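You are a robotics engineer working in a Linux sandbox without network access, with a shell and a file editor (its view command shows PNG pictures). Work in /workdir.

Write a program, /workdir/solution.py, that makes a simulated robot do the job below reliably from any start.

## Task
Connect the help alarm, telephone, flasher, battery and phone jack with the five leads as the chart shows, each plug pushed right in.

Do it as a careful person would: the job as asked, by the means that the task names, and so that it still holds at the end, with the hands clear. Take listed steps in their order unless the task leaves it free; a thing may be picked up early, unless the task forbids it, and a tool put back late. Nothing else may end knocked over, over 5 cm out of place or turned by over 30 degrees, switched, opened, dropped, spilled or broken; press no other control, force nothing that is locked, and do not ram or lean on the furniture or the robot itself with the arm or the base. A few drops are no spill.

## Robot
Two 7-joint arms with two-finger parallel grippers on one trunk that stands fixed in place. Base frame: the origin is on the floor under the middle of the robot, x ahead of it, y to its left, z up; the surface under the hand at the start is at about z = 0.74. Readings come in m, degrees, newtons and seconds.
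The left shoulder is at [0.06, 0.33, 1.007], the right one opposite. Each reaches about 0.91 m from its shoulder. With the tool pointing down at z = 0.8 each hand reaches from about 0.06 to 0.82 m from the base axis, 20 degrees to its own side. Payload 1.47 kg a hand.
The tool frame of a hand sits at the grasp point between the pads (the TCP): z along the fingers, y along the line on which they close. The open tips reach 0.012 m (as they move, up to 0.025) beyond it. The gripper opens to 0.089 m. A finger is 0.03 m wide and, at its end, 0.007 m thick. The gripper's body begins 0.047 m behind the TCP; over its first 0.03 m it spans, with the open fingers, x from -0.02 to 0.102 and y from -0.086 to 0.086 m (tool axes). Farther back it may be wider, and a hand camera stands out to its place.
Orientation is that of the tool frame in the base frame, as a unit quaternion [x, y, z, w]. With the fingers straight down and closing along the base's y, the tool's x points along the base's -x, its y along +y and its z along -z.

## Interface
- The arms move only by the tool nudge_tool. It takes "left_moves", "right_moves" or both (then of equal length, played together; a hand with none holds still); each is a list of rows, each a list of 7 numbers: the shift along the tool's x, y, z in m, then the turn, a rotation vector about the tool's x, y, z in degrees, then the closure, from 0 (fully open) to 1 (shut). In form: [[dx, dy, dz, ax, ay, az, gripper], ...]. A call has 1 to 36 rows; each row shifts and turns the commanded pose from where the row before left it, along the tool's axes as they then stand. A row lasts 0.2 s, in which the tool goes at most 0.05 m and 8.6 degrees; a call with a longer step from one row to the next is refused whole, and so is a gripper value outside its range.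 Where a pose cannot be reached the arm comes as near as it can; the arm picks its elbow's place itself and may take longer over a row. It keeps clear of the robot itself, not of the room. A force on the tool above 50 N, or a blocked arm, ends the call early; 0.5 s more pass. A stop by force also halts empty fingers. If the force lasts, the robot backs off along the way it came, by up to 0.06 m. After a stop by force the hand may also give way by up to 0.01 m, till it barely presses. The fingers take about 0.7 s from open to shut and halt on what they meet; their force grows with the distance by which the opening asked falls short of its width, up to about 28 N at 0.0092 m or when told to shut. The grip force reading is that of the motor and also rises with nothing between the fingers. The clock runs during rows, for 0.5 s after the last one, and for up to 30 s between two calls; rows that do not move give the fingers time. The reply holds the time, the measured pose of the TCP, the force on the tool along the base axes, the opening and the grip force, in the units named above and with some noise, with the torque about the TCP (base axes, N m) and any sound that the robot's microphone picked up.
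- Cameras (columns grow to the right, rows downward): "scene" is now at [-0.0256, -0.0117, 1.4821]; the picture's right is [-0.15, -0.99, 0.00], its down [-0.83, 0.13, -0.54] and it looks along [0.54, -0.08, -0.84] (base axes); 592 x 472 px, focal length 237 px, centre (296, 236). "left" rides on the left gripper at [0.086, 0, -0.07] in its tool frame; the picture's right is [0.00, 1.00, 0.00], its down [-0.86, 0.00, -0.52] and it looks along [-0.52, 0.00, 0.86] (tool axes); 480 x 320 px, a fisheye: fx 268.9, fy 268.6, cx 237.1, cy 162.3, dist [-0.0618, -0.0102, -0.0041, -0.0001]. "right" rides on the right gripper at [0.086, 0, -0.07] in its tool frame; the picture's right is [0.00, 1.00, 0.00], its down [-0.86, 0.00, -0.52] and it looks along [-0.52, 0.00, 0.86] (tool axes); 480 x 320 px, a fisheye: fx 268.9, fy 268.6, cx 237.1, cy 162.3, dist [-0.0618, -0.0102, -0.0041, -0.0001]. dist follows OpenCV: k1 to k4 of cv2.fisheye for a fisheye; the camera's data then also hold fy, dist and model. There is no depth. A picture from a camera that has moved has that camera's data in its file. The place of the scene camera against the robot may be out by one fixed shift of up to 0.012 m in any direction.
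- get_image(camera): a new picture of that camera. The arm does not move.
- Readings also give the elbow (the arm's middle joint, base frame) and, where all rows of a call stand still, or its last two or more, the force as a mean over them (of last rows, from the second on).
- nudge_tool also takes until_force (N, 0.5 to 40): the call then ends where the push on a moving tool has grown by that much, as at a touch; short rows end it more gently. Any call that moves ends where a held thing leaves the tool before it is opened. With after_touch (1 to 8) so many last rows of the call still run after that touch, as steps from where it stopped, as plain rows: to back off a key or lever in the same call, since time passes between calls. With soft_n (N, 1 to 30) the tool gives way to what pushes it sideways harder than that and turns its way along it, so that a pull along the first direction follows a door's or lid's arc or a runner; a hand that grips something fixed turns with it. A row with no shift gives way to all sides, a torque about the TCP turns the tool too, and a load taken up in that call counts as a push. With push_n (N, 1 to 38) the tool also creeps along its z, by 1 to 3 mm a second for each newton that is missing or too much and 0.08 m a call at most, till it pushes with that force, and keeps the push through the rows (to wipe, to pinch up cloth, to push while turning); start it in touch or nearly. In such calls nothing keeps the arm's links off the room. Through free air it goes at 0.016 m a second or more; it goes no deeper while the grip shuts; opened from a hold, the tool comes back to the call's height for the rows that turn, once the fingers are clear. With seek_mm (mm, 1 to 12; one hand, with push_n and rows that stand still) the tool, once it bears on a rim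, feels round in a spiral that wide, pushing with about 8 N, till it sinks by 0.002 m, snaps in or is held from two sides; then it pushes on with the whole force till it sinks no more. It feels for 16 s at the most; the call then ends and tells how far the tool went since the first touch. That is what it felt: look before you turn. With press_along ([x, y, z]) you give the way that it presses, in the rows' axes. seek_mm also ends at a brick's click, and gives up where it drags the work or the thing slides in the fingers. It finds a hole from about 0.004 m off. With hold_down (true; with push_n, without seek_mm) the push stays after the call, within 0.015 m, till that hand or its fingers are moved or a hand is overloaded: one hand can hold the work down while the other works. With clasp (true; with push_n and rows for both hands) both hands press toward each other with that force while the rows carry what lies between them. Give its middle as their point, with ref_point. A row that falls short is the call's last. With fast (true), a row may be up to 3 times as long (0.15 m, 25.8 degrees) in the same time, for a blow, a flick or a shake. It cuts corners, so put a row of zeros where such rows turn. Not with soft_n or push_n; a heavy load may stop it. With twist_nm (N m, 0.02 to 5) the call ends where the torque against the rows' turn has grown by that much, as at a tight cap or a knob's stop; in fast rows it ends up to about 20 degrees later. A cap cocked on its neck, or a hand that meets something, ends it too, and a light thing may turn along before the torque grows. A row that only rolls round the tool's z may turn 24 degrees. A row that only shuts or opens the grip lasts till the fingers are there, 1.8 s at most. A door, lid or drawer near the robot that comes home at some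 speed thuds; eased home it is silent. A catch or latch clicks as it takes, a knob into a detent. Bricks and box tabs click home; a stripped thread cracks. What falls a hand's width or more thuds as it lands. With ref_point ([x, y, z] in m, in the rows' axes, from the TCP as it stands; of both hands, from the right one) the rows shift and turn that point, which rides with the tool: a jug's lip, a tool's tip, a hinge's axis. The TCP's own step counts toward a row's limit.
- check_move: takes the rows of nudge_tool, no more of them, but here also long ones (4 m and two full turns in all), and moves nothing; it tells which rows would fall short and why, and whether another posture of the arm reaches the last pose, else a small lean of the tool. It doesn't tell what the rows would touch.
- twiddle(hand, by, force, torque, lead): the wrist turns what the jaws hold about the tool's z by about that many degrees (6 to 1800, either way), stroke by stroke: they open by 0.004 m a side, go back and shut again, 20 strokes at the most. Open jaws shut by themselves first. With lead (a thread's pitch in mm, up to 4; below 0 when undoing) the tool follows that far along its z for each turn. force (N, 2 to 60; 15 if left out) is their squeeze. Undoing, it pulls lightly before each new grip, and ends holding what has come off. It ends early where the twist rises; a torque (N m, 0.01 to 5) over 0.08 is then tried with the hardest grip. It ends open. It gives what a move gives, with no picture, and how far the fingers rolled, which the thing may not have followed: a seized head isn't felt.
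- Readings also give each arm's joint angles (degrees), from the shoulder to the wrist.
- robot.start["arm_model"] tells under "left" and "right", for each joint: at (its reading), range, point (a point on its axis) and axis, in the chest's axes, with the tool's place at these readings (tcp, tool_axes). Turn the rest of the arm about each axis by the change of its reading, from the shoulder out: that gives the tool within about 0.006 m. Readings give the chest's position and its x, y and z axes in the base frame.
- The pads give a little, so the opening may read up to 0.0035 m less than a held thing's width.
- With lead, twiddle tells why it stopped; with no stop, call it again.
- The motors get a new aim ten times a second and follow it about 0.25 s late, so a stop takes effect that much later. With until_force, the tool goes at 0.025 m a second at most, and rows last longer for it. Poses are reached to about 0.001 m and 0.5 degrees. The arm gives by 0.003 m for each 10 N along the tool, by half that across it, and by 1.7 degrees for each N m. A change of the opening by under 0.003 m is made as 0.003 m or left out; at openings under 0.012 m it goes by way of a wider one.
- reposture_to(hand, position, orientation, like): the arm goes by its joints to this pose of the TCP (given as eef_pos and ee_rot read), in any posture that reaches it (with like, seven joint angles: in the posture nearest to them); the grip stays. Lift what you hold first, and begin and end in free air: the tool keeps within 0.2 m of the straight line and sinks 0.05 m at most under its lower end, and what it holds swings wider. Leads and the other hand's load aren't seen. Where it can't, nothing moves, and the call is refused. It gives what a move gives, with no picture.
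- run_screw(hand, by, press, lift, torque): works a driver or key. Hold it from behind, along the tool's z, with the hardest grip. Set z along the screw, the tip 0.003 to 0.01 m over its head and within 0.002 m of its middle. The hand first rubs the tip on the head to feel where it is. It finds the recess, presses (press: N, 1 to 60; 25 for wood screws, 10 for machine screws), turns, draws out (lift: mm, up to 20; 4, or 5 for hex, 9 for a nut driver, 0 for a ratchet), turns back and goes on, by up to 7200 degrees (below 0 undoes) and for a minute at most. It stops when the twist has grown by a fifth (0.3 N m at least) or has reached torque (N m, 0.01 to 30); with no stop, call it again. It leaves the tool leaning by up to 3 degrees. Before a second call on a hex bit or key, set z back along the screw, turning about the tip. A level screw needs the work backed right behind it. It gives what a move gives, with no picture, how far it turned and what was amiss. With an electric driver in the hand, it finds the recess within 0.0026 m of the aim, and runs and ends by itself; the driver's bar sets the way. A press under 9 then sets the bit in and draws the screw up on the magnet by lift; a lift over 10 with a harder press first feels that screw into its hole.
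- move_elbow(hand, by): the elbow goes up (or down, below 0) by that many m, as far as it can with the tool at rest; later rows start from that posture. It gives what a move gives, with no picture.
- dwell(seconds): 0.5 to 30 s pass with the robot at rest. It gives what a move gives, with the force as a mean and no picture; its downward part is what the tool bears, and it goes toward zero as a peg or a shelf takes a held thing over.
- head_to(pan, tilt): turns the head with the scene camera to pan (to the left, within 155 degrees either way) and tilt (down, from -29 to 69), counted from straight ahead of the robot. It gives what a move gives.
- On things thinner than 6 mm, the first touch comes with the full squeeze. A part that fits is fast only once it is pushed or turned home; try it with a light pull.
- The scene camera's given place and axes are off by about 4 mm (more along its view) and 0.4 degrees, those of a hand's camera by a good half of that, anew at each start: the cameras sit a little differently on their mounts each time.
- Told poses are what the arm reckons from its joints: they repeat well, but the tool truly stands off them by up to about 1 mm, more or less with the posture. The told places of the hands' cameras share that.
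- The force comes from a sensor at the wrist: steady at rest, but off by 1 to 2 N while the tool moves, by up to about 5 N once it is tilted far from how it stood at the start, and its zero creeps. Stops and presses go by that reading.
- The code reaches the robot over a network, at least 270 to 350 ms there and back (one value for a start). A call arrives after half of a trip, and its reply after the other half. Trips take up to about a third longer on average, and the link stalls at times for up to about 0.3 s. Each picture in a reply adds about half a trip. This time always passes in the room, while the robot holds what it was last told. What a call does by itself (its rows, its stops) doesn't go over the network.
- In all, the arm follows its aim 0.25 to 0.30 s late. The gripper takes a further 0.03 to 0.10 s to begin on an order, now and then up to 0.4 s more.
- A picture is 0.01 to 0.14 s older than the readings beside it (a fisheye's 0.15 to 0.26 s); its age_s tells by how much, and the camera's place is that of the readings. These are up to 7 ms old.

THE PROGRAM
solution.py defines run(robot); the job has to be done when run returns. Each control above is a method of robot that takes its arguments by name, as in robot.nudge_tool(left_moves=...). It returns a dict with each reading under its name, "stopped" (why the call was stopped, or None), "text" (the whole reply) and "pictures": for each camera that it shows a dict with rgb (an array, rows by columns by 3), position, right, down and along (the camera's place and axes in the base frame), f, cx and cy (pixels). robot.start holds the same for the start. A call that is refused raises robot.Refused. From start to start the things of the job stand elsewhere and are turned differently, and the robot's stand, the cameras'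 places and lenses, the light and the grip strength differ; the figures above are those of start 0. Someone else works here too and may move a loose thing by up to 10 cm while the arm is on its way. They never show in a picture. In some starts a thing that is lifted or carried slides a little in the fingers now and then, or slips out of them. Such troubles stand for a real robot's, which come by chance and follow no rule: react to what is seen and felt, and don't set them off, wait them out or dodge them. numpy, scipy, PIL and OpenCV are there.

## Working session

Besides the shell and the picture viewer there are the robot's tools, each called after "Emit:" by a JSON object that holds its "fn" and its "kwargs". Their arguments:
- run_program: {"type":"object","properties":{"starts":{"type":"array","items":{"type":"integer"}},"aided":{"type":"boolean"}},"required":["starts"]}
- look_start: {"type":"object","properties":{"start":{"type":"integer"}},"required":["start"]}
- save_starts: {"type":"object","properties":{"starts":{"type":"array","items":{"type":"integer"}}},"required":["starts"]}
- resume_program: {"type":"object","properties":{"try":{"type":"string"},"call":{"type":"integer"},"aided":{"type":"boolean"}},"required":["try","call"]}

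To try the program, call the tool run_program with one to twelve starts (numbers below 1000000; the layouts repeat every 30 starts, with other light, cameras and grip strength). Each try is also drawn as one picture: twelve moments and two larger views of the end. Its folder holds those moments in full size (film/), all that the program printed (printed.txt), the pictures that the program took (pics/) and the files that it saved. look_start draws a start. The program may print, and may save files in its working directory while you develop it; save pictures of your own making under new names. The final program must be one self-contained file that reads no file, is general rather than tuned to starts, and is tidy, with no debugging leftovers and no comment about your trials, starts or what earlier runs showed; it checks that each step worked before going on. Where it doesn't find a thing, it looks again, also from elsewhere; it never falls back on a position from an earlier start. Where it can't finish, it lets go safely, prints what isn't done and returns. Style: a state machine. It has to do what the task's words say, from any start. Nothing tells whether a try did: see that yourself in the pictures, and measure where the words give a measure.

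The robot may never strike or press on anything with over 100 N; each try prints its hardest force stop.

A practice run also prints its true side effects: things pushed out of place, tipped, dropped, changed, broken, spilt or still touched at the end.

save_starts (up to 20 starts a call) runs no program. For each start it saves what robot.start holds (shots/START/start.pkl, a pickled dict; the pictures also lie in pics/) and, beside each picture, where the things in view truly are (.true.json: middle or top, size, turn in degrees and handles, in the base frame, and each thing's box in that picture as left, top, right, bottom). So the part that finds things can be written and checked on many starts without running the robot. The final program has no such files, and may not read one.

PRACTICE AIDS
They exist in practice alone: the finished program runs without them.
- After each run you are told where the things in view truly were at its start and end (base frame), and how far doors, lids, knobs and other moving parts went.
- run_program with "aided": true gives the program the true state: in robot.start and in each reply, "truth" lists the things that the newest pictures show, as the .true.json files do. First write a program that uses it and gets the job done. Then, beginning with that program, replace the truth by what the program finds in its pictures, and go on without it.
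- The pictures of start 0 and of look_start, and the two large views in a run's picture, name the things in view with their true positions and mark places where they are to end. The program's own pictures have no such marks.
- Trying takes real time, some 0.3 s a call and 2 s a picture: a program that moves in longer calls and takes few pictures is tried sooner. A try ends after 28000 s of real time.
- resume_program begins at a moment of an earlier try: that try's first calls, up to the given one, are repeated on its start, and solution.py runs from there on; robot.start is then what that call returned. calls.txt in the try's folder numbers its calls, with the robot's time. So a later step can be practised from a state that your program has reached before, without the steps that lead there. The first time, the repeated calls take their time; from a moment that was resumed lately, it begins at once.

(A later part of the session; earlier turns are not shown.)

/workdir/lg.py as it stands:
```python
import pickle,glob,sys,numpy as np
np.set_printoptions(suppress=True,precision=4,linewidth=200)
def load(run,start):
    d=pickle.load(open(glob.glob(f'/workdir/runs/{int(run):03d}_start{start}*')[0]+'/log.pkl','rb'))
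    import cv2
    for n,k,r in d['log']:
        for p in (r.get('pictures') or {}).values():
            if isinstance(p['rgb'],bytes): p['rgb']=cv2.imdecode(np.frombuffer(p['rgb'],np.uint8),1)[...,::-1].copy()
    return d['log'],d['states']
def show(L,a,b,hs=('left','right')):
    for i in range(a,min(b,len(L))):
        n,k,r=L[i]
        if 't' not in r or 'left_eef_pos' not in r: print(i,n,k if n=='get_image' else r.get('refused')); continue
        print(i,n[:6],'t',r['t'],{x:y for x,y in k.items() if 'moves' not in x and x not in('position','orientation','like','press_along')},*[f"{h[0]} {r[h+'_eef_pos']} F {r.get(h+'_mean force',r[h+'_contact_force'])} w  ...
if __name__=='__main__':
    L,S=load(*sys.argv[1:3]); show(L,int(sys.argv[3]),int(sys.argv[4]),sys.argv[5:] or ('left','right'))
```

```bash
cd /workdir; python3 nt.py 31 164 1130 1200 | cut -c1-260; python3 nt.py 31 164 370 460 | cut -c1-220 | grep -v hold; cat pc.py zc.py
```

```text
  1134 order [[black bat 5.01]]
HOVER call 1134 t 2483 real 7178 black [battery 5 V] right [ 0.5323 -0.1525 69.2   ] [  0.4253  -0.3666 -16.28  ] [0 0.0200 0.0038 0.0220] 3.45 0 [-101.  -17.  116.  106.   17.   67.  121.]
  1138 hover [-0.0014  0.002  -9.8   ]
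  1138 holds [[0.0200 0] [0.0000 11] [-0.0600 73] [-0.0250 169] [-0.0720 161] [-0.0480 174] [-0.0360 226] [-0.0880 245]]
LAND call 1138 t 2498 real 7196
  1140 land [0 -0.0250 0.0035 0.0180] 0.0011
  1141 grip 0.0080 0.0011
LAY call 1143 t 2522 real 7365
SURVEY call 1147 t 2538 real 7428
  1154 order [[black bat 5.02]]
HOVER call 1154 t 2550 real 7446 black [battery 5 V] right [  0.3996  -0.3553 -65.3   ] None [7 0.0000 0.0010 0.0310] 3.61 0 [-118.   47.  131.  141.  -41.   78.  -80.]
  1158 hover [ 0.0005 -0.0002  1.1   ]
  1158 landings [46 21 79 7 0 0 107 0 0 148 0 0 59]
LAND call 1158 t 2562 real 7458
  1160 land [7 0.0190 0.0010 0.0310] -0.0001
  1162 centre [-1.5959 -0.157 ] 3.00 0.83 0.88
  1163 grip 0.0127 0.0001
  1166 align [ 0.0013 -0.0007  0.    ] 1.16
HOLD call 1166 t 2588 real 7541
  1169 hold [-1.52  1.2   3.88] [0.2961 0.5064 0.7883] [-0.1  0.2 -3.5]
  1170 hold [ 4.12 -3.85 12.3 ] [-1.7039  2.2064  0.4883] [ -4.3302   3.2018 -16.7691]
  1171 hold [ 5.44 -5.28 17.37] [-2.2039  2.7064  0.3883] [ -5.8348   3.7187 -22.6665]
  1172 hold [ 4.28 -4.33 19.6 ] [-2.2039  2.7064  0.3883] [ -6.1233   3.1955 -24.8897]
  1173 hold [ 2.78 -2.18 21.1 ] [-2.2039  2.7064  0.3883] [ -6.3748   2.6301 -26.1557]
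  1173 held [105. -20.] [-0.0469  0.0643 -0.0103]
  1174 align [-0.0002  0.0001  0.    ] 1.01
    push -2.0:-0,-0,0 | 1.4:1,1,-1 | 2.7:4,0,-0 | 3.7:6,-1,2 | 5.0:9,-1,2 | 6.1:13,-1,2 | 6.8:17,-2,2 | 10.1:16,-2,1* | 10.8:20,-2,1*
  1189 PRINT the black plug is in 5 V of the battery
SURVEY call 1189 t 2637 real 7642
  1197 order []
FINISH call 1197 t 2648 real 7657
  373 order [[black bat 1.16] [grey pho 2.40] [red hel 2.49] [blue hel 2.68] [blue tel 3.34]]
HOVER call 373 t 838 real 2290 black [battery 5 V] right [ 0.5315 -0.132  33.    ] None [2 0.0000 0.0010 0.0310] 0.18 0 [ -47.   62.  103.  106.  -60.   92. -150.]
  377 hover [-0.0017  0.0013  1.2   ]
  377 landings [0 0 0 0 0 0 0 0 0 0 0 0 0]
LAND call 377 t 851 real 2308
  379 land [2 0.0000 0.0010 0.0310] 0.0005
  380 centre [-5.553   0.5786] -9.50 0.78 0.85
  382 centre [-0.6955 -2.1727] 3.00 0.77 0.87
  383 grip 0.0127 0.0005
  386 align [ 0.001  -0.0004  0.    ] 1.02
HOLD call 386 t 873 real 2374
  394 held [105. -20.] [-0.0339  0.0925 -0.0882]
  395 align [ 0.0004 -0.0001  0.    ] 0.96
    push -2.8:-0,-0,-0 | -0.1:6,-2,3 | 0.3:9,-1,3 | 1.4:12,-2,3 | 1.6:14,-1,3 | 1.9:17,-2,2 | 2.1:21,-2,3 | 2.2:24,-3,3 | 2.4:27,-2,2 | 2.5:31,-2,2
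BACK_OFF call 406 t 908 real 2481
    push 2.7:35,-2,1
  409 align [-0.0007  0.0001  0.    ] 1.06
    push -2.7:-0,0,0 | 0.8:3,-1,2 | 1.7:5,-0,2 | 1.8:8,-1,1 | 2.1:13,-2,3 | 2.7:15,-2,2 | 2.9:19,-1,2 | 2.9:22,-2,2 | 3.1:25,-2,2 | 3.3:31,-3,2
BACK_OFF call 420 t 930 real 2561
    push 3.5:35,-3,3
  423 align [-0.0003 -0.0003  0.    ] 0.90
  425 align [0.0005 0.     0.    ] 1.27
    push -2.9:0,-0,0 | -0.2:6,-1,2 | -0.1:9,-2,3
BACK_OFF call 429 t 944 real 2615
    push 0.0:13,-2,2
  432 align [ 0.0002 -0.      0.    ] 1.22
    push -3.8:0,0,0 | 1.2:5,-1,3 | 1.6:7,-2,3 | 2.1:10,-1,2 | 2.4:14,-2,2 | 2.5:16,-2,2 | 2.6:21,-3,2 | 2.7:24,-2,1 | 2.8:28,-3,3 | 3.0:31,-2,2
BACK_OFF call 443 t 965 real 2695
    push 3.1:35,-2,2
  446 align [0.0002 0.0002 0.    ] 0.98
    push -3.5:0,-0,0 | 0.8:4,0,2 | 1.5:7,0,2 | 1.8:10,-0,3 | 2.1:13,-1,3 | 2.2:16,-1,2 | 2.3:20,-2,2 | 2.5:23,-2,2 | 2.6:27,-2,2 | 2.7:31,-2,2
BACK_OFF call 457 t 987 real 2774
    push 2.9:35,-3,4
  459 PRINT BACK_OFF: the black plug did not find its socket
RECOVER call 459 t 991 real 2792
from lg import *
import cv2
ims=[]
for a in sys.argv[2:]:
    s,cam,idx=a.split(':'); L,S=load(sys.argv[1],s)
    for i in map(int,idx.split(',')):
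        P=L[i][2].get('pictures') or {}
        c={'l':'left','r':'right','s':'scene'}[cam]
        if c not in P: print('none',i,list(P)); continue
        im=cv2.cvtColor(P[c]['rgb'],cv2.COLOR_RGB2BGR); im=cv2.resize(im,(480,320)) if c=='scene' else im[::-1,::-1].copy(); cv2.putText(im,str(i),(5,20),0,0.7,(0,255,255),2); ims.append(im)
while len(ims)%3: ims.append(ims[0]*0)
cv2.imwrite('v/a.png',np.vstack([np.hstack(ims[i:i+3]) for i in range(0,len(ims),3)]))
from lg import *
import cv2
ims=[]
for a in sys.argv[2:]:
    s,cam,idx=a.split(':'); L,S=load(sys.argv[1],s)
    for i in map(int,idx.split(',')):
        c={'l':'left','r':'right'}[cam]
        while c not in (L[i][2].get('pictures') or {}): i-=1
        im=cv2.cvtColor(L[i][2]['pictures'][c]['rgb'],cv2.COLOR_RGB2BGR)[::-1,::-1][20:180,162:322]
        im=(255*(cv2.resize(im,(400,400),interpolation=cv2.INTER_CUBIC)/255)**0.6).astype('uint8'); cv2.putText(im,str(i),(5,20),0,0.7,(0,255,255),2); ims.append(im)
while len(ims)%4: ims.append(ims[0]*0)
cv2.imwrite('v/a.png',np.vstack([np.hstack(ims[i:i+4]) for i in range(0,len(ims),4)]))
```

```bash
cd /workdir; python3 zc.py 31 164:r:285,289,297,312,386,395,1166,1174
```

```text
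(no output)
```

View /workdir/v/a.png

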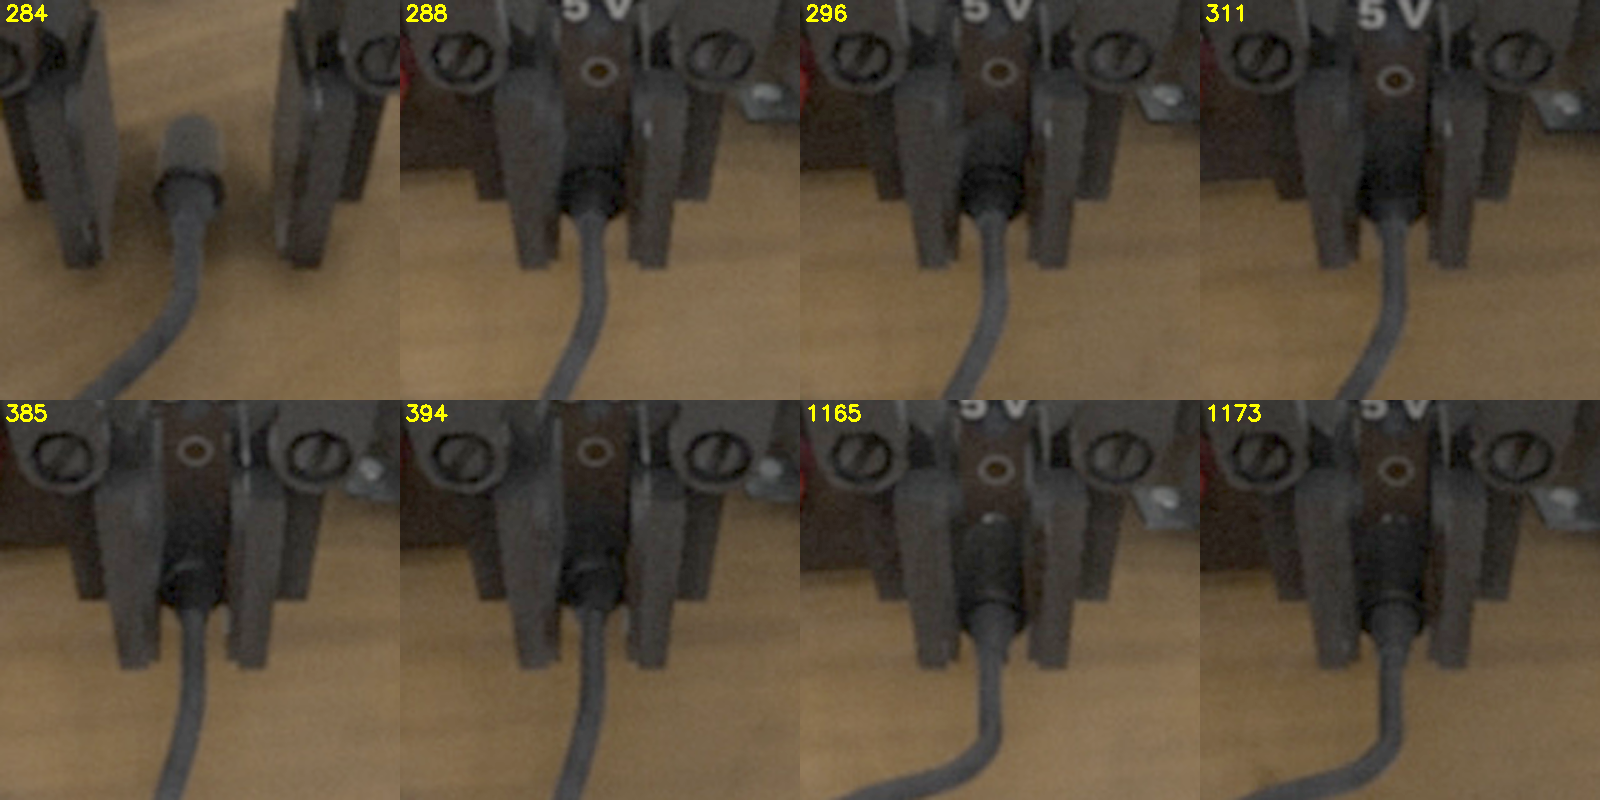

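```bash
cd /workdir; cat src/d_geo.py; for d in runs/02[3-9]_start* runs/031_start*; do n=$(grep -c "^BACK_OFF" $d/notes.txt 2>/dev/null); [ "$n" != "0" ] && echo -n "$d:$n "; done
```

```text
# --------------------------------------------------------------------------- ways and grasps

FINGER_HALF = 0.015     # half a finger's width
TIP = 0.025             # how far the tips of nearly shut fingers stand beyond the TCP
TIP_EDGE = np.array([-FINGER_HALF, 0, TIP])
SET_BACK = 0.004        # the fingers' front edge is this far behind the plug's shoulder
LOOK_RISE = 0.075       # a plug is looked at from this far over its grasp
LOOK_OPENING = 0.055    # with the fingers this far open
CARRY_HEIGHT = 0.060    # of a carried plug's axis over the table
STAND_OFF = 0.032       # from a held plug's shoulder to the face, when the socket is sighted
EDGE_RAISE = 0.00015    # for each degree that a plug is tipped, it seems so far ahead and is taken so much higher

# How a plug is taken: the hand's pitch, how far forward of the usual place on the plug,
# how high the finger tips stay over the table, and the opening with which they come down.
Grip = namedtuple("Grip", "pitch along gap opening")
FIRM_GRIPS = [Grip(pitch, 0.0, 0.001, 0.031) for pitch in (7, 2, 13)]
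# These only serve to draw a plug out to a better place: by its boot or body, with the
# finger tips above any cords that lie there, or by its own cord.
HIGH_GRIPS = [Grip(0, -0.025, 0.0035, 0.018), Grip(0, 0.0, 0.0038, 0.022), Grip(0, 0.020, 0.0038, 0.022)]
CORD_GRIPS = [Grip(0, along, 0.0008, 0.018) for along in (-0.036, -0.048, -0.060, -0.072, -0.088)]
# Where a cord is in the way of a firm grip, the fingers come down so far forward of the plug's
# body and so far open, and shove the cord off on their way to it.
LANDINGS = [(along / 1000, 0.031) for along in (0, 7, -7, 13, 19, 26, -14, 34, 44, -20)] \
    + [(0.038, 0.019), (0.054, 0.0), (-0.027, 0.017)]
NOTCH = Grip(0, -0.012, 0.0, 0.002)     # a cord that lies here, behind the body, cannot be shoved forward

# Corners of the fingers, the gripper's body, the camera and the wrist in the tool frame.
HAND = np.vstack([lattice([-0.015, 0.015], [-0.026, 0.026], [TIP, -0.01]),
                  lattice([-0.020, 0.040], [-0.066, 0, 0.066], [-0.047]),
                  lattice([0.070, 0.102], [-0.030, 0.030], [-0.047]),
                  lattice([-0.040], [-0.025, 0.025], [-0.10])])


def holding(shoulder, yaw, grip):
    """The hand's pose when the shoulder of the plug that it holds is at a point."""
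    cos, sin = np.cos(np.radians(grip.pitch)), np.sin(np.radians(grip.pitch))
    forward = FINGER_HALF * cos + TIP * sin + SET_BACK - grip.along
    down = TIP * cos + FINGER_HALF * sin + grip.gap - PLUG_AXIS
    return tool_pose(shoulder - forward * ahead(yaw) + down * UP, yaw, grip.pitch)


def grasp_pose(plug, grip):
    return holding(spot(plug, BODY / 2, 0, PLUG_AXIS), plug[2], grip)


def edge_grasp(plug, grip, angle):
    """The hand's pose round the upper half of a plug that is tipped by an angle, and with that plug set upright."""
    lift = 0.0045 * np.sin(np.radians(2 * abs(angle)))
    upright = shifted(grasp_pose(plug, grip), lift * UP + EDGE_RAISE * abs(angle) * (UP - ahead(plug[2])))
    return turned(upright, spot(plug, height=PLUG_AXIS + lift), angle * ahead(plug[2])), upright


def socket_pose(face, socket, grip, gap):
    return holding(spot(face, -gap, socket.side, SOCKET_AXIS), face[2], grip)


def landings(grip):
    """The grips with which the fingers may come down; going forward, their tips have to be level."""
    return [Grip(grip.pitch if along >= 0 else 0, along, grip.gap, opening) for along, opening in LANDINGS]


def light_holds(view, colour, plug):
    """Grips that can draw a plug out, each with the pose that the plug would have on a straight cord."""
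    cord, shown = follow_cord(view, colour, plug)
    holds = [(plug, grip) for grip in HIGH_GRIPS]
    for grip in CORD_GRIPS:
        back = FINGER_HALF + SET_BACK - BODY / 2 - grip.along
        middle = round((back - BOOT) / 0.004)
        piece = slice(middle - 3, middle + 4)
        if shown[piece].mean() > 0.35:
            pinched = cord[piece].mean(0)
            holds.append((np.array([*spot(pinched, back)[:2], pinched[2]]), grip))
    return holds


def nose_reach(colour, grip):
    """How far a held plug's nose stands ahead of the fingers."""
    return max(0.0, SET_BACK - grip.along + kind_of(colour).nose)


def clear_of_devices(poses, faces, nose=0.0, margin=0.006):
    """Whether the hand, with a plug's nose ahead of its fingers, keeps off the devices at all poses."""
    corners = np.vstack([HAND, TIP_EDGE - (nose, 0, 0)])
    points = np.vstack([pose.position + corners @ pose.axes.T for pose in poses])
    heights = points[:, 2] - TABLE
    for name, face in faces.items():
        device = DEVICES[name]
        forward, left = local(face, points).T
        within = (np.abs(left) < device.width / 2 + margin) & (forward < device.depth + margin)
        if (within & (forward > -margin) & (heights < device.height + margin)).any() or \
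                (within & (forward > 0.010 - margin) & (heights < device.peak + margin)).any():
            return False
    return True


def carry_route(start, end, faces, nose):
    """Waypoints that lift a plug, take it across clear of the devices and end at a pose."""
    height = TABLE + CARRY_HEIGHT + TIP - PLUG_AXIS
    lifted, over = at_height(start, height), at_height(end, height)
    back = -ahead(np.mean([face[2] for face in faces.values()]))
    for detour in (0.0, 0.025, 0.05, 0.09, 0.14):
        route = [lifted, shifted(lifted, back * detour), shifted(over, back * detour), over]
        if clear_of_devices(trace(route, 0.012, 8)[2:-1] or [over], faces, nose):
            return [lifted, over, end] if detour == 0 else route + [end]
    return None


def in_legs(route, count):
    """A route cut into so many legs along the stretch on which the hand goes farthest."""
    lengths = [np.linalg.norm((end.position - start.position)[:2]) for start, end in zip(route, route[1:])]
    cut = np.argmax(lengths) + 1
    stops = trace(route[cut - 1:cut + 1], max(lengths) / count + 1e-6, np.inf)[:-1]
    parts = [route[:cut], *([stop] for stop in stops), route[cut:]]
    return [first + second for first, second in zip(parts, parts[1:])]


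def press_routes(face, device, socket, side):
    """Ways for a hand's shut fingers down onto a device's top behind a socket, from the hand's own side."""
    holds = [hold for hold in device.holds if side * (hold[1] - socket.side) > -0.025]
    plugging = hand_core(socket_pose(face, socket, FIRM_GRIPS[0], 0))
    for hold in sorted(holds, key=lambda hold: abs(hold[1] - socket.side - 0.01 * side))[:3]:
        for turn, lean in lattice(side * np.array([-68, -58, -80, -45]), [28, 40, 52, 60]):
            pose = tool_pose(spot(face, *hold, device.height), face[2] + turn + 180, -lean)
            pose = shifted(pose, -pose.axes @ TIP_EDGE)
            over = shifted(pose, 0.05 * UP)
            if keep_apart(hand_core(pose), plugging):
                yield [at_height(shifted(over, -0.13 * ahead(face[2] + turn)), ENTRY), over, pose]


# --------------------------------------------------------------------------- the order of the plugs

# A loose plug, the end of its lead at which it belongs, and its pose when it is seated there.
Loose = namedtuple("Loose", "colour end plug seat")


def cord_between(first, second):
    """Roughly how a stiff cord lies between plugs at two poses."""
    part, bow = np.linspace(0, 1, 40)[:, None, None], span(0, 0.3, 0.01)[:, None]
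    curves = (1 - part) ** 2 * ((1 + 2 * part) * spot(first, -BOOT) - 3 * part * bow * ahead(first[2])) \
        + part ** 2 * ((3 - 2 * part) * spot(second, -BOOT) - 3 * (1 - part) * bow * ahead(second[2]))
    return curves[:, np.abs(np.linalg.norm(np.diff(curves, axis=0), axis=2).sum(0) - CORD).argmin()]


def shadow(seat, plug):
    """From 0 to 1: how squarely a loose plug lies in front of a seated one, under its hanging cord."""
    forward, left = local(seat, plug)
    return ramp(forward, -0.14, -0.11) * ramp(abs(left), 0.05, 0.03)


def hindrance(moved, mate, lying, row):
    """How much a moved plug and the cord to its mate come over or across each plug that is left lying."""
    cord, harm = cord_between(moved.seat, mate), []
    for other in lying:
        own = other.colour == moved.colour
        gap = np.linalg.norm((cord[:16] if own else cord) - spot(other.plug, -0.008), axis=1).min()
        start, goal, between = local(row, [moved.plug, moved.seat, other.plug])[:, 1]
        crossing = ((start - between) * (goal - between) < 0) * (1.2 if own else 0.3)
        harm.append(ramp(gap, 0.045, 0.02) + crossing + shadow(moved.seat, other.plug))
    return harm


def hindrances(lying, far_seats, row):
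    """For each loose plug, the least that cords get in the way of the others if it goes first."""
    mates = [next((k for k, other in enumerate(lying) if other.colour == one.colour and other is not one), None)
             for one in lying]
    harm = [[hindrance(one, pose, lying, row) for pose in (seat, seat if mate is None else lying[mate].plug)]
            for one, seat, mate in zip(lying, far_seats, mates)]

    @lru_cache(None)
    def least(first, rest):
        now = sum(harm[first][mates[first] in rest][k] for k in rest)
        return now + 0.95 * min((least(k, rest - {k}) for k in rest), default=0)

    return [least(k, frozenset(range(len(lying))) - {k}) for k in range(len(lying))]
runs/027_start129:1 runs/027_start147:4 runs/028_start134:3 runs/031_start164:30 runs/031_start181:3 
```

```bash
cd /workdir; python3 nt.py 31 178 0 720 | grep -E "order|PRINT|^HOVER|clearing" | cut -c1-200
```

```text
  9 order [[grey hel 3.91] [red bat 3.92] [yellow fla 3.95] [black fla 4.97] [black bat 4.99] [grey pho 6.22] [blue tel 6.57] [blue hel 7.87] [red hel 8.03] [yellow hel 8.41]]
  9 clearing [help alarm LINE] [help alarm POWER] 562 550
HOVER call 9 t 8 real 27 red [help alarm POWER] left [ 0.6267  0.0709 -3.8   ] [0.5953 0.146  2.8   ] [7 0.0000 0.0010 0.0310] -0.0649 0 [   3.   26.   28.   87.  -16.   64. -149.]
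  41 order [[grey hel 2.17] [yellow fla 3.34] [red bat 4.20] [black fla 4.22] [black bat 4.24] [blue hel 4.69] [grey pho 6.10] [blue tel 6.11] [yellow hel 7.36] [red hel 8.48]]
HOVER call 41 t 86 real 191 grey [help alarm LINE] left [ 0.5603  0.1388 15.8   ] None [7 0.0000 0.0010 0.0310] -0.38 0 [  22.    7.    1.  109.   -5.   58. -138.]
HOVER call 45 t 98 real 206 grey [help alarm LINE] left [ 0.5629  0.141  15.8   ] [ 0.6109  0.1037 16.8   ] [0 -0.0250 0.0035 0.0180] -0.37 0 [  23.    8.   -0.  107.    0.   65. -142.]
  67 order [[grey hel 4.00] [red bat 4.12] [yellow fla 4.15] [black bat 5.19] [black fla 5.25] [blue hel 5.43] [grey pho 5.79] [blue tel 6.98] [yellow hel 8.07] [red hel 8.24]]
  67 clearing [help alarm LINE] [help alarm POWER] 610 590
HOVER call 67 t 158 real 339 red [help alarm POWER] left [ 0.6442  0.1159 23.    ] [ 0.5348  0.1478 16.8   ] [7 0.0000 0.0010 0.0310] -0.41 0 [  22.   25.    1.   85.   -6.   65. -132.]
  93 order [[grey hel 2.74] [yellow fla 3.86] [red bat 4.40] [black fla 4.52] [black bat 4.60] [blue tel 6.59] [grey pho 6.61] [blue hel 6.81] [yellow hel 7.55] [red hel 8.05]]
HOVER call 93 t 218 real 488 grey [help alarm LINE] left [ 0.4931  0.1514 66.5   ] None [7 0.0000 0.0010 0.0310] -0.42 0 [ 37.  -0. -10. 117.  -8.  64. -83.]
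HOVER call 97 t 229 real 503 grey [help alarm LINE] left [ 0.4943  0.1554 67.8   ] [ 0.5911  0.1189 16.62  ] [0 -0.0250 0.0035 0.0180] -0.42 0 [ 34.  -0.  -8. 117.  -0.  64. -86.]
  118 order [[grey hel 2.48] [red bat 3.50] [yellow fla 3.57] [black fla 4.38] [black bat 4.45] [grey pho 5.62] [blue hel 5.76] [blue tel 6.27] [yellow hel 7.44] [red hel 8.37]]
HOVER call 118 t 281 real 609 grey [help alarm LINE] left [ 0.5899  0.1183 21.1   ] None [7 0.0000 0.0010 0.0310] -0.33 0 [  24.   14.   -0.  100.   -6.   61. -132.]
  153 PRINT the grey plug is in LINE of the help alarm
  161 order [[red bat 3.49] [yellow fla 3.56] [black fla 4.36] [black bat 4.47] [blue hel 5.24] [grey pho 5.87] [blue tel 6.39] [yellow hel 7.39] [red hel 8.44]]
HOVER call 161 t 372 real 809 red [battery 12 V] right [ 0.6214 -0.0292 -4.1   ] None [7 0.0000 0.0010 0.0310] 0.0603 0 [ -14.   46.   69.   79.  -49.   79. -121.]
  194 PRINT the red plug is in 12 V of the battery
  202 order [[yellow fla 3.08] [black fla 3.83] [black bat 4.13] [blue hel 4.75] [yellow hel 4.95] [red hel 5.04] [grey pho 5.35] [blue tel 6.07]]
  202 clearing [flasher BELL] [help alarm BELL] 198 198
HOVER call 202 t 461 real 1042 yellow [help alarm BELL] right [  0.7251  -0.2629 -14.3   ] [ 0.6647 -0.1767 16.86  ] [7 0.0000 0.0010 0.0310] -0.39 0 [ -32.   55.   74.   68.  -57.   85. -134.]
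  225 order [[yellow fla 2.18] [black fla 4.84] [blue hel 4.89] [yellow hel 5.04] [red hel 5.08] [grey pho 5.44] [black bat 5.53] [blue tel 6.18]]
HOVER call 225 t 517 real 1158 yellow [flasher BELL] right [  0.7059  -0.3597 -17.    ] None [7 0.0000 0.0010 0.0310] 0.0352 0 [ -48.   65.   92.   76.  -71.   93. -134.]
  250 PRINT the yellow plug is in BELL of the flasher
  257 order [[black fla 3.20] [yellow hel 3.62] [blue hel 4.86] [red hel 5.15] [grey pho 5.36] [black bat 5.48] [blue tel 6.16]]
HOVER call 257 t 584 real 1379 black [flasher POWER] right [ 0.635  -0.0824  6.    ] [ 0.676  -0.2285 11.94  ] [7 0.0000 0.0010 0.0310] -0.0692 0 [ -26.   54.   83.   83.  -59.   84. -132.]
  280 order [[black fla 1.86] [yellow hel 2.96] [red hel 3.08] [black bat 3.44] [grey pho 4.10] [blue hel 4.23] [blue tel 5.86]]
HOVER call 280 t 668 real 1605 black [flasher POWER] right [  0.6871  -0.2307 -23.3   ] [ 0.5807 -0.1465 40.12  ] [7 0.0000 0.0010 0.0310] 0.71 0 [ -37.   60.   87.   78.  -66.   91. -115.]
  303 order [[black fla 2.81] [yellow hel 4.43] [red hel 4.97] [grey pho 4.97] [blue hel 5.16] [black bat 5.86] [blue tel 6.73]]
HOVER call 303 t 751 real 1786 black [flasher POWER] right [ 0.586  -0.1473 45.7   ] None [7 0.0000 0.0010 0.0310] -0.68 0 [ 71.  19. -61. 104.  23.  62. 137.]
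  312 PRINT PICK: the black plug is not between the fingers
  321 order [[black fla 2.36] [red hel 3.55] [yellow hel 3.67] [grey pho 4.40] [blue hel 5.24] [blue tel 6.34] [black bat 6.85]]
HOVER call 321 t 806 real 1915 black [flasher POWER] right [ 0.6529 -0.183   9.7   ] None [13 0.0000 0.0010 0.0310] 1.15 0 [ 70.  33. -69.  99.  37.  59. 162.]
HOVER call 325 t 823 real 1975 black [flasher POWER] right [ 0.6555 -0.1847  7.2   ] [ 0.6449 -0.2358 12.48  ] [0 -0.0250 0.0035 0.0180] 0.76 0 [ -38.   55.   86.   84.  -55.   90. -142.]
  346 order [[black fla 2.04] [red hel 3.25] [black bat 4.03] [yellow hel 4.15] [grey pho 4.17] [blue hel 4.93] [blue tel 6.08]]
HOVER call 346 t 908 real 2194 black [flasher POWER] right [  0.6505  -0.2413 -13.8   ] [ 0.5982 -0.1649 40.66  ] [13 0.0000 0.0010 0.0310] 1.94 0 [ -50.   67.  101.   97.  -78.   92. -116.]
  366 order [[black fla 2.38] [yellow hel 3.49] [red hel 3.64] [grey pho 4.38] [blue hel 4.86] [blue tel 6.36] [black bat 6.68]]
HOVER call 366 t 985 real 2402 black [flasher POWER] right [ 0.6553 -0.1729  7.3   ] [ 0.6454 -0.2355 12.48  ] [2 0.0000 0.0010 0.0310] 0.77 0 [ -33.   54.   81.   79.  -55.   88. -144.]
  391 order [[red hel 3.24] [yellow hel 4.06] [black bat 4.10] [grey pho 4.20] [blue hel 4.56] [black fla 5.03] [blue tel 6.02]]
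HOVER call 391 t 1072 real 2586 red [help alarm POWER] left [ 0.5376  0.0639 80.4   ] [ 0.65   -0.0265 16.74  ] [7 0.0000 0.0010 0.0310] 0.0522 0 [ 45.  18. -15.  94.  -2.  71. -68.]
  419 order [[red hel 1.84] [blue hel 3.19] [grey pho 3.98] [black bat 4.07] [blue tel 5.90] [yellow hel 6.10] [black fla 6.85]]
HOVER call 419 t 1152 real 2811 red [help alarm POWER] right [ 0.6453 -0.0109 17.3   ] None [13 0.0000 0.0010 0.0310] 0.0751 0 [ -12.   42.   61.   82.  -44.   67. -145.]
  432 PRINT PICK: the red plug does not lie right in the fingers
  444 order [[red hel 2.02] [blue hel 3.04] [black bat 3.87] [grey pho 4.26] [yellow hel 5.30] [blue tel 6.05] [black fla 6.99]]
HOVER call 444 t 1216 real 2984 red [help alarm POWER] right [ 0.6397 -0.0625 -0.8   ] None [13 0.0000 0.0010 0.0310] -0.0230 0 [ -17.   35.   59.   89.  -41.   65. -129.]
  479 PRINT the red plug is in POWER of the help alarm
  487 order [[blue hel 1.49] [yellow hel 2.06] [grey pho 2.61] [black bat 3.59] [black fla 4.46] [blue tel 4.53]]
HOVER call 487 t 1308 real 3232 blue [help alarm PHONE] left [ 0.5661  0.2532 24.5   ] None [7 0.0000 0.0010 0.0310] -0.50 0 [  15.    2.   -4.  115.   -5.   57. -142.]
  523 PRINT the blue plug is in PHONE of the help alarm
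  539 order [[blue tel 1.34] [yellow hel 1.89] [grey pho 2.10] [black bat 3.46] [black fla 4.23]]
  539 clearing [telephone LINE] [phone jack LINE] 233 140
HOVER call 539 t 1424 real 3521 grey [phone jack LINE] left [ 0.5679  0.2038 56.    ] [ 0.5643  0.2866 40.16  ] [7 0.0000 0.0010 0.0310] -0.85 0 [  15.    8.    3.  107.   -8.   63. -103.]
  564 order [[blue tel 0.12] [yellow hel 1.72] [grey pho 2.03] [black bat 3.25] [black fla 4.05]]
HOVER call 564 t 1491 real 3680 blue [telephone LINE] left [ 0.5289  0.3392 70.3   ] None [7 0.0000 0.0010 0.0310] -0.78 0 [ -20.   -2.   22.  120.   -7.   61. -104.]
  598 PRINT the blue plug is in LINE of the telephone
  606 order [[grey pho 0.45] [yellow hel 1.04] [black bat 2.50] [black fla 3.45]]
HOVER call 606 t 1580 real 3907 grey [phone jack LINE] left [ 0.5626  0.285  46.7   ] None [7 0.0000 0.0010 0.0310] -0.36 0 [ -46.    4.   56.  114.  -11.   60. -119.]
  631 PRINT the grey plug is in LINE of the phone jack
  646 order [[yellow hel 1.16] [black bat 2.61] [black fla 3.50]]
HOVER call 646 t 1666 real 4097 yellow [help alarm BELL] right [ 0.6936 -0.1777 22.8   ] None [7 0.0000 0.0010 0.0310] 0.57 0 [ -32.   66.   92.   74.  -70.   92. -159.]
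  680 PRINT the yellow plug is in BELL of the help alarm
  688 order [[black bat 0.0146] [black fla 3.01]]
HOVER call 688 t 1767 real 4420 black [battery 5 V] right [ 0.7009 -0.0269 20.    ] [ 0.5858  0.0028 12.76  ] [0 -0.0360 0.0008 0.0180] 0.45 0 [  -2.   62.   74.   50.  -59.   97. -153.]
  698 PRINT CARRY: the right hand did not get where it was sent ([row 1 r changed]
  710 order [[black bat -0.99] [black fla 3.01]]
HOVER call 710 t 1816 real 4567 black [battery 5 V] right [ 0.7027 -0.0334 18.6   ] [ 0.5428 -0.2133 13.06  ] [0 -0.0480 0.0008 0.0180] 0.31 0 [  -3.   52.   60.   58.  -43.   89. -143.]
  714 PRINT HOVER: the black plug is not where it was seen
```

```bash
cd /workdir; python3 - <<'E'
from lg import *
import cv2
L,S=load('31','178')
idx=[i for i in range(len(L)) if 'right' in (L[i][2].get('pictures') or {}) and L[i][0]=='get_image']
def last(c): return max(i for i in idx if i<c)
ims=[]
for c in (9,257,280,303,321,346,366,391,688):
    i=last(c); im=cv2.cvtColor(L[i][2]['pictures']['right']['rgb'],cv2.COLOR_RGB2BGR)[::-1,::-1].copy(); im=cv2.resize(im,(660,440),interpolation=cv2.INTER_CUBIC); cv2.putText(im,str(i),(5,20),0,0.7,(0,255,255),2); ims.append(im)
cv2.imwrite('v/a.png',np.vstack([np.hstack(ims[i:i+3]) for i in range(0,len(ims),3)]))
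E
```

```text
(no output)
```

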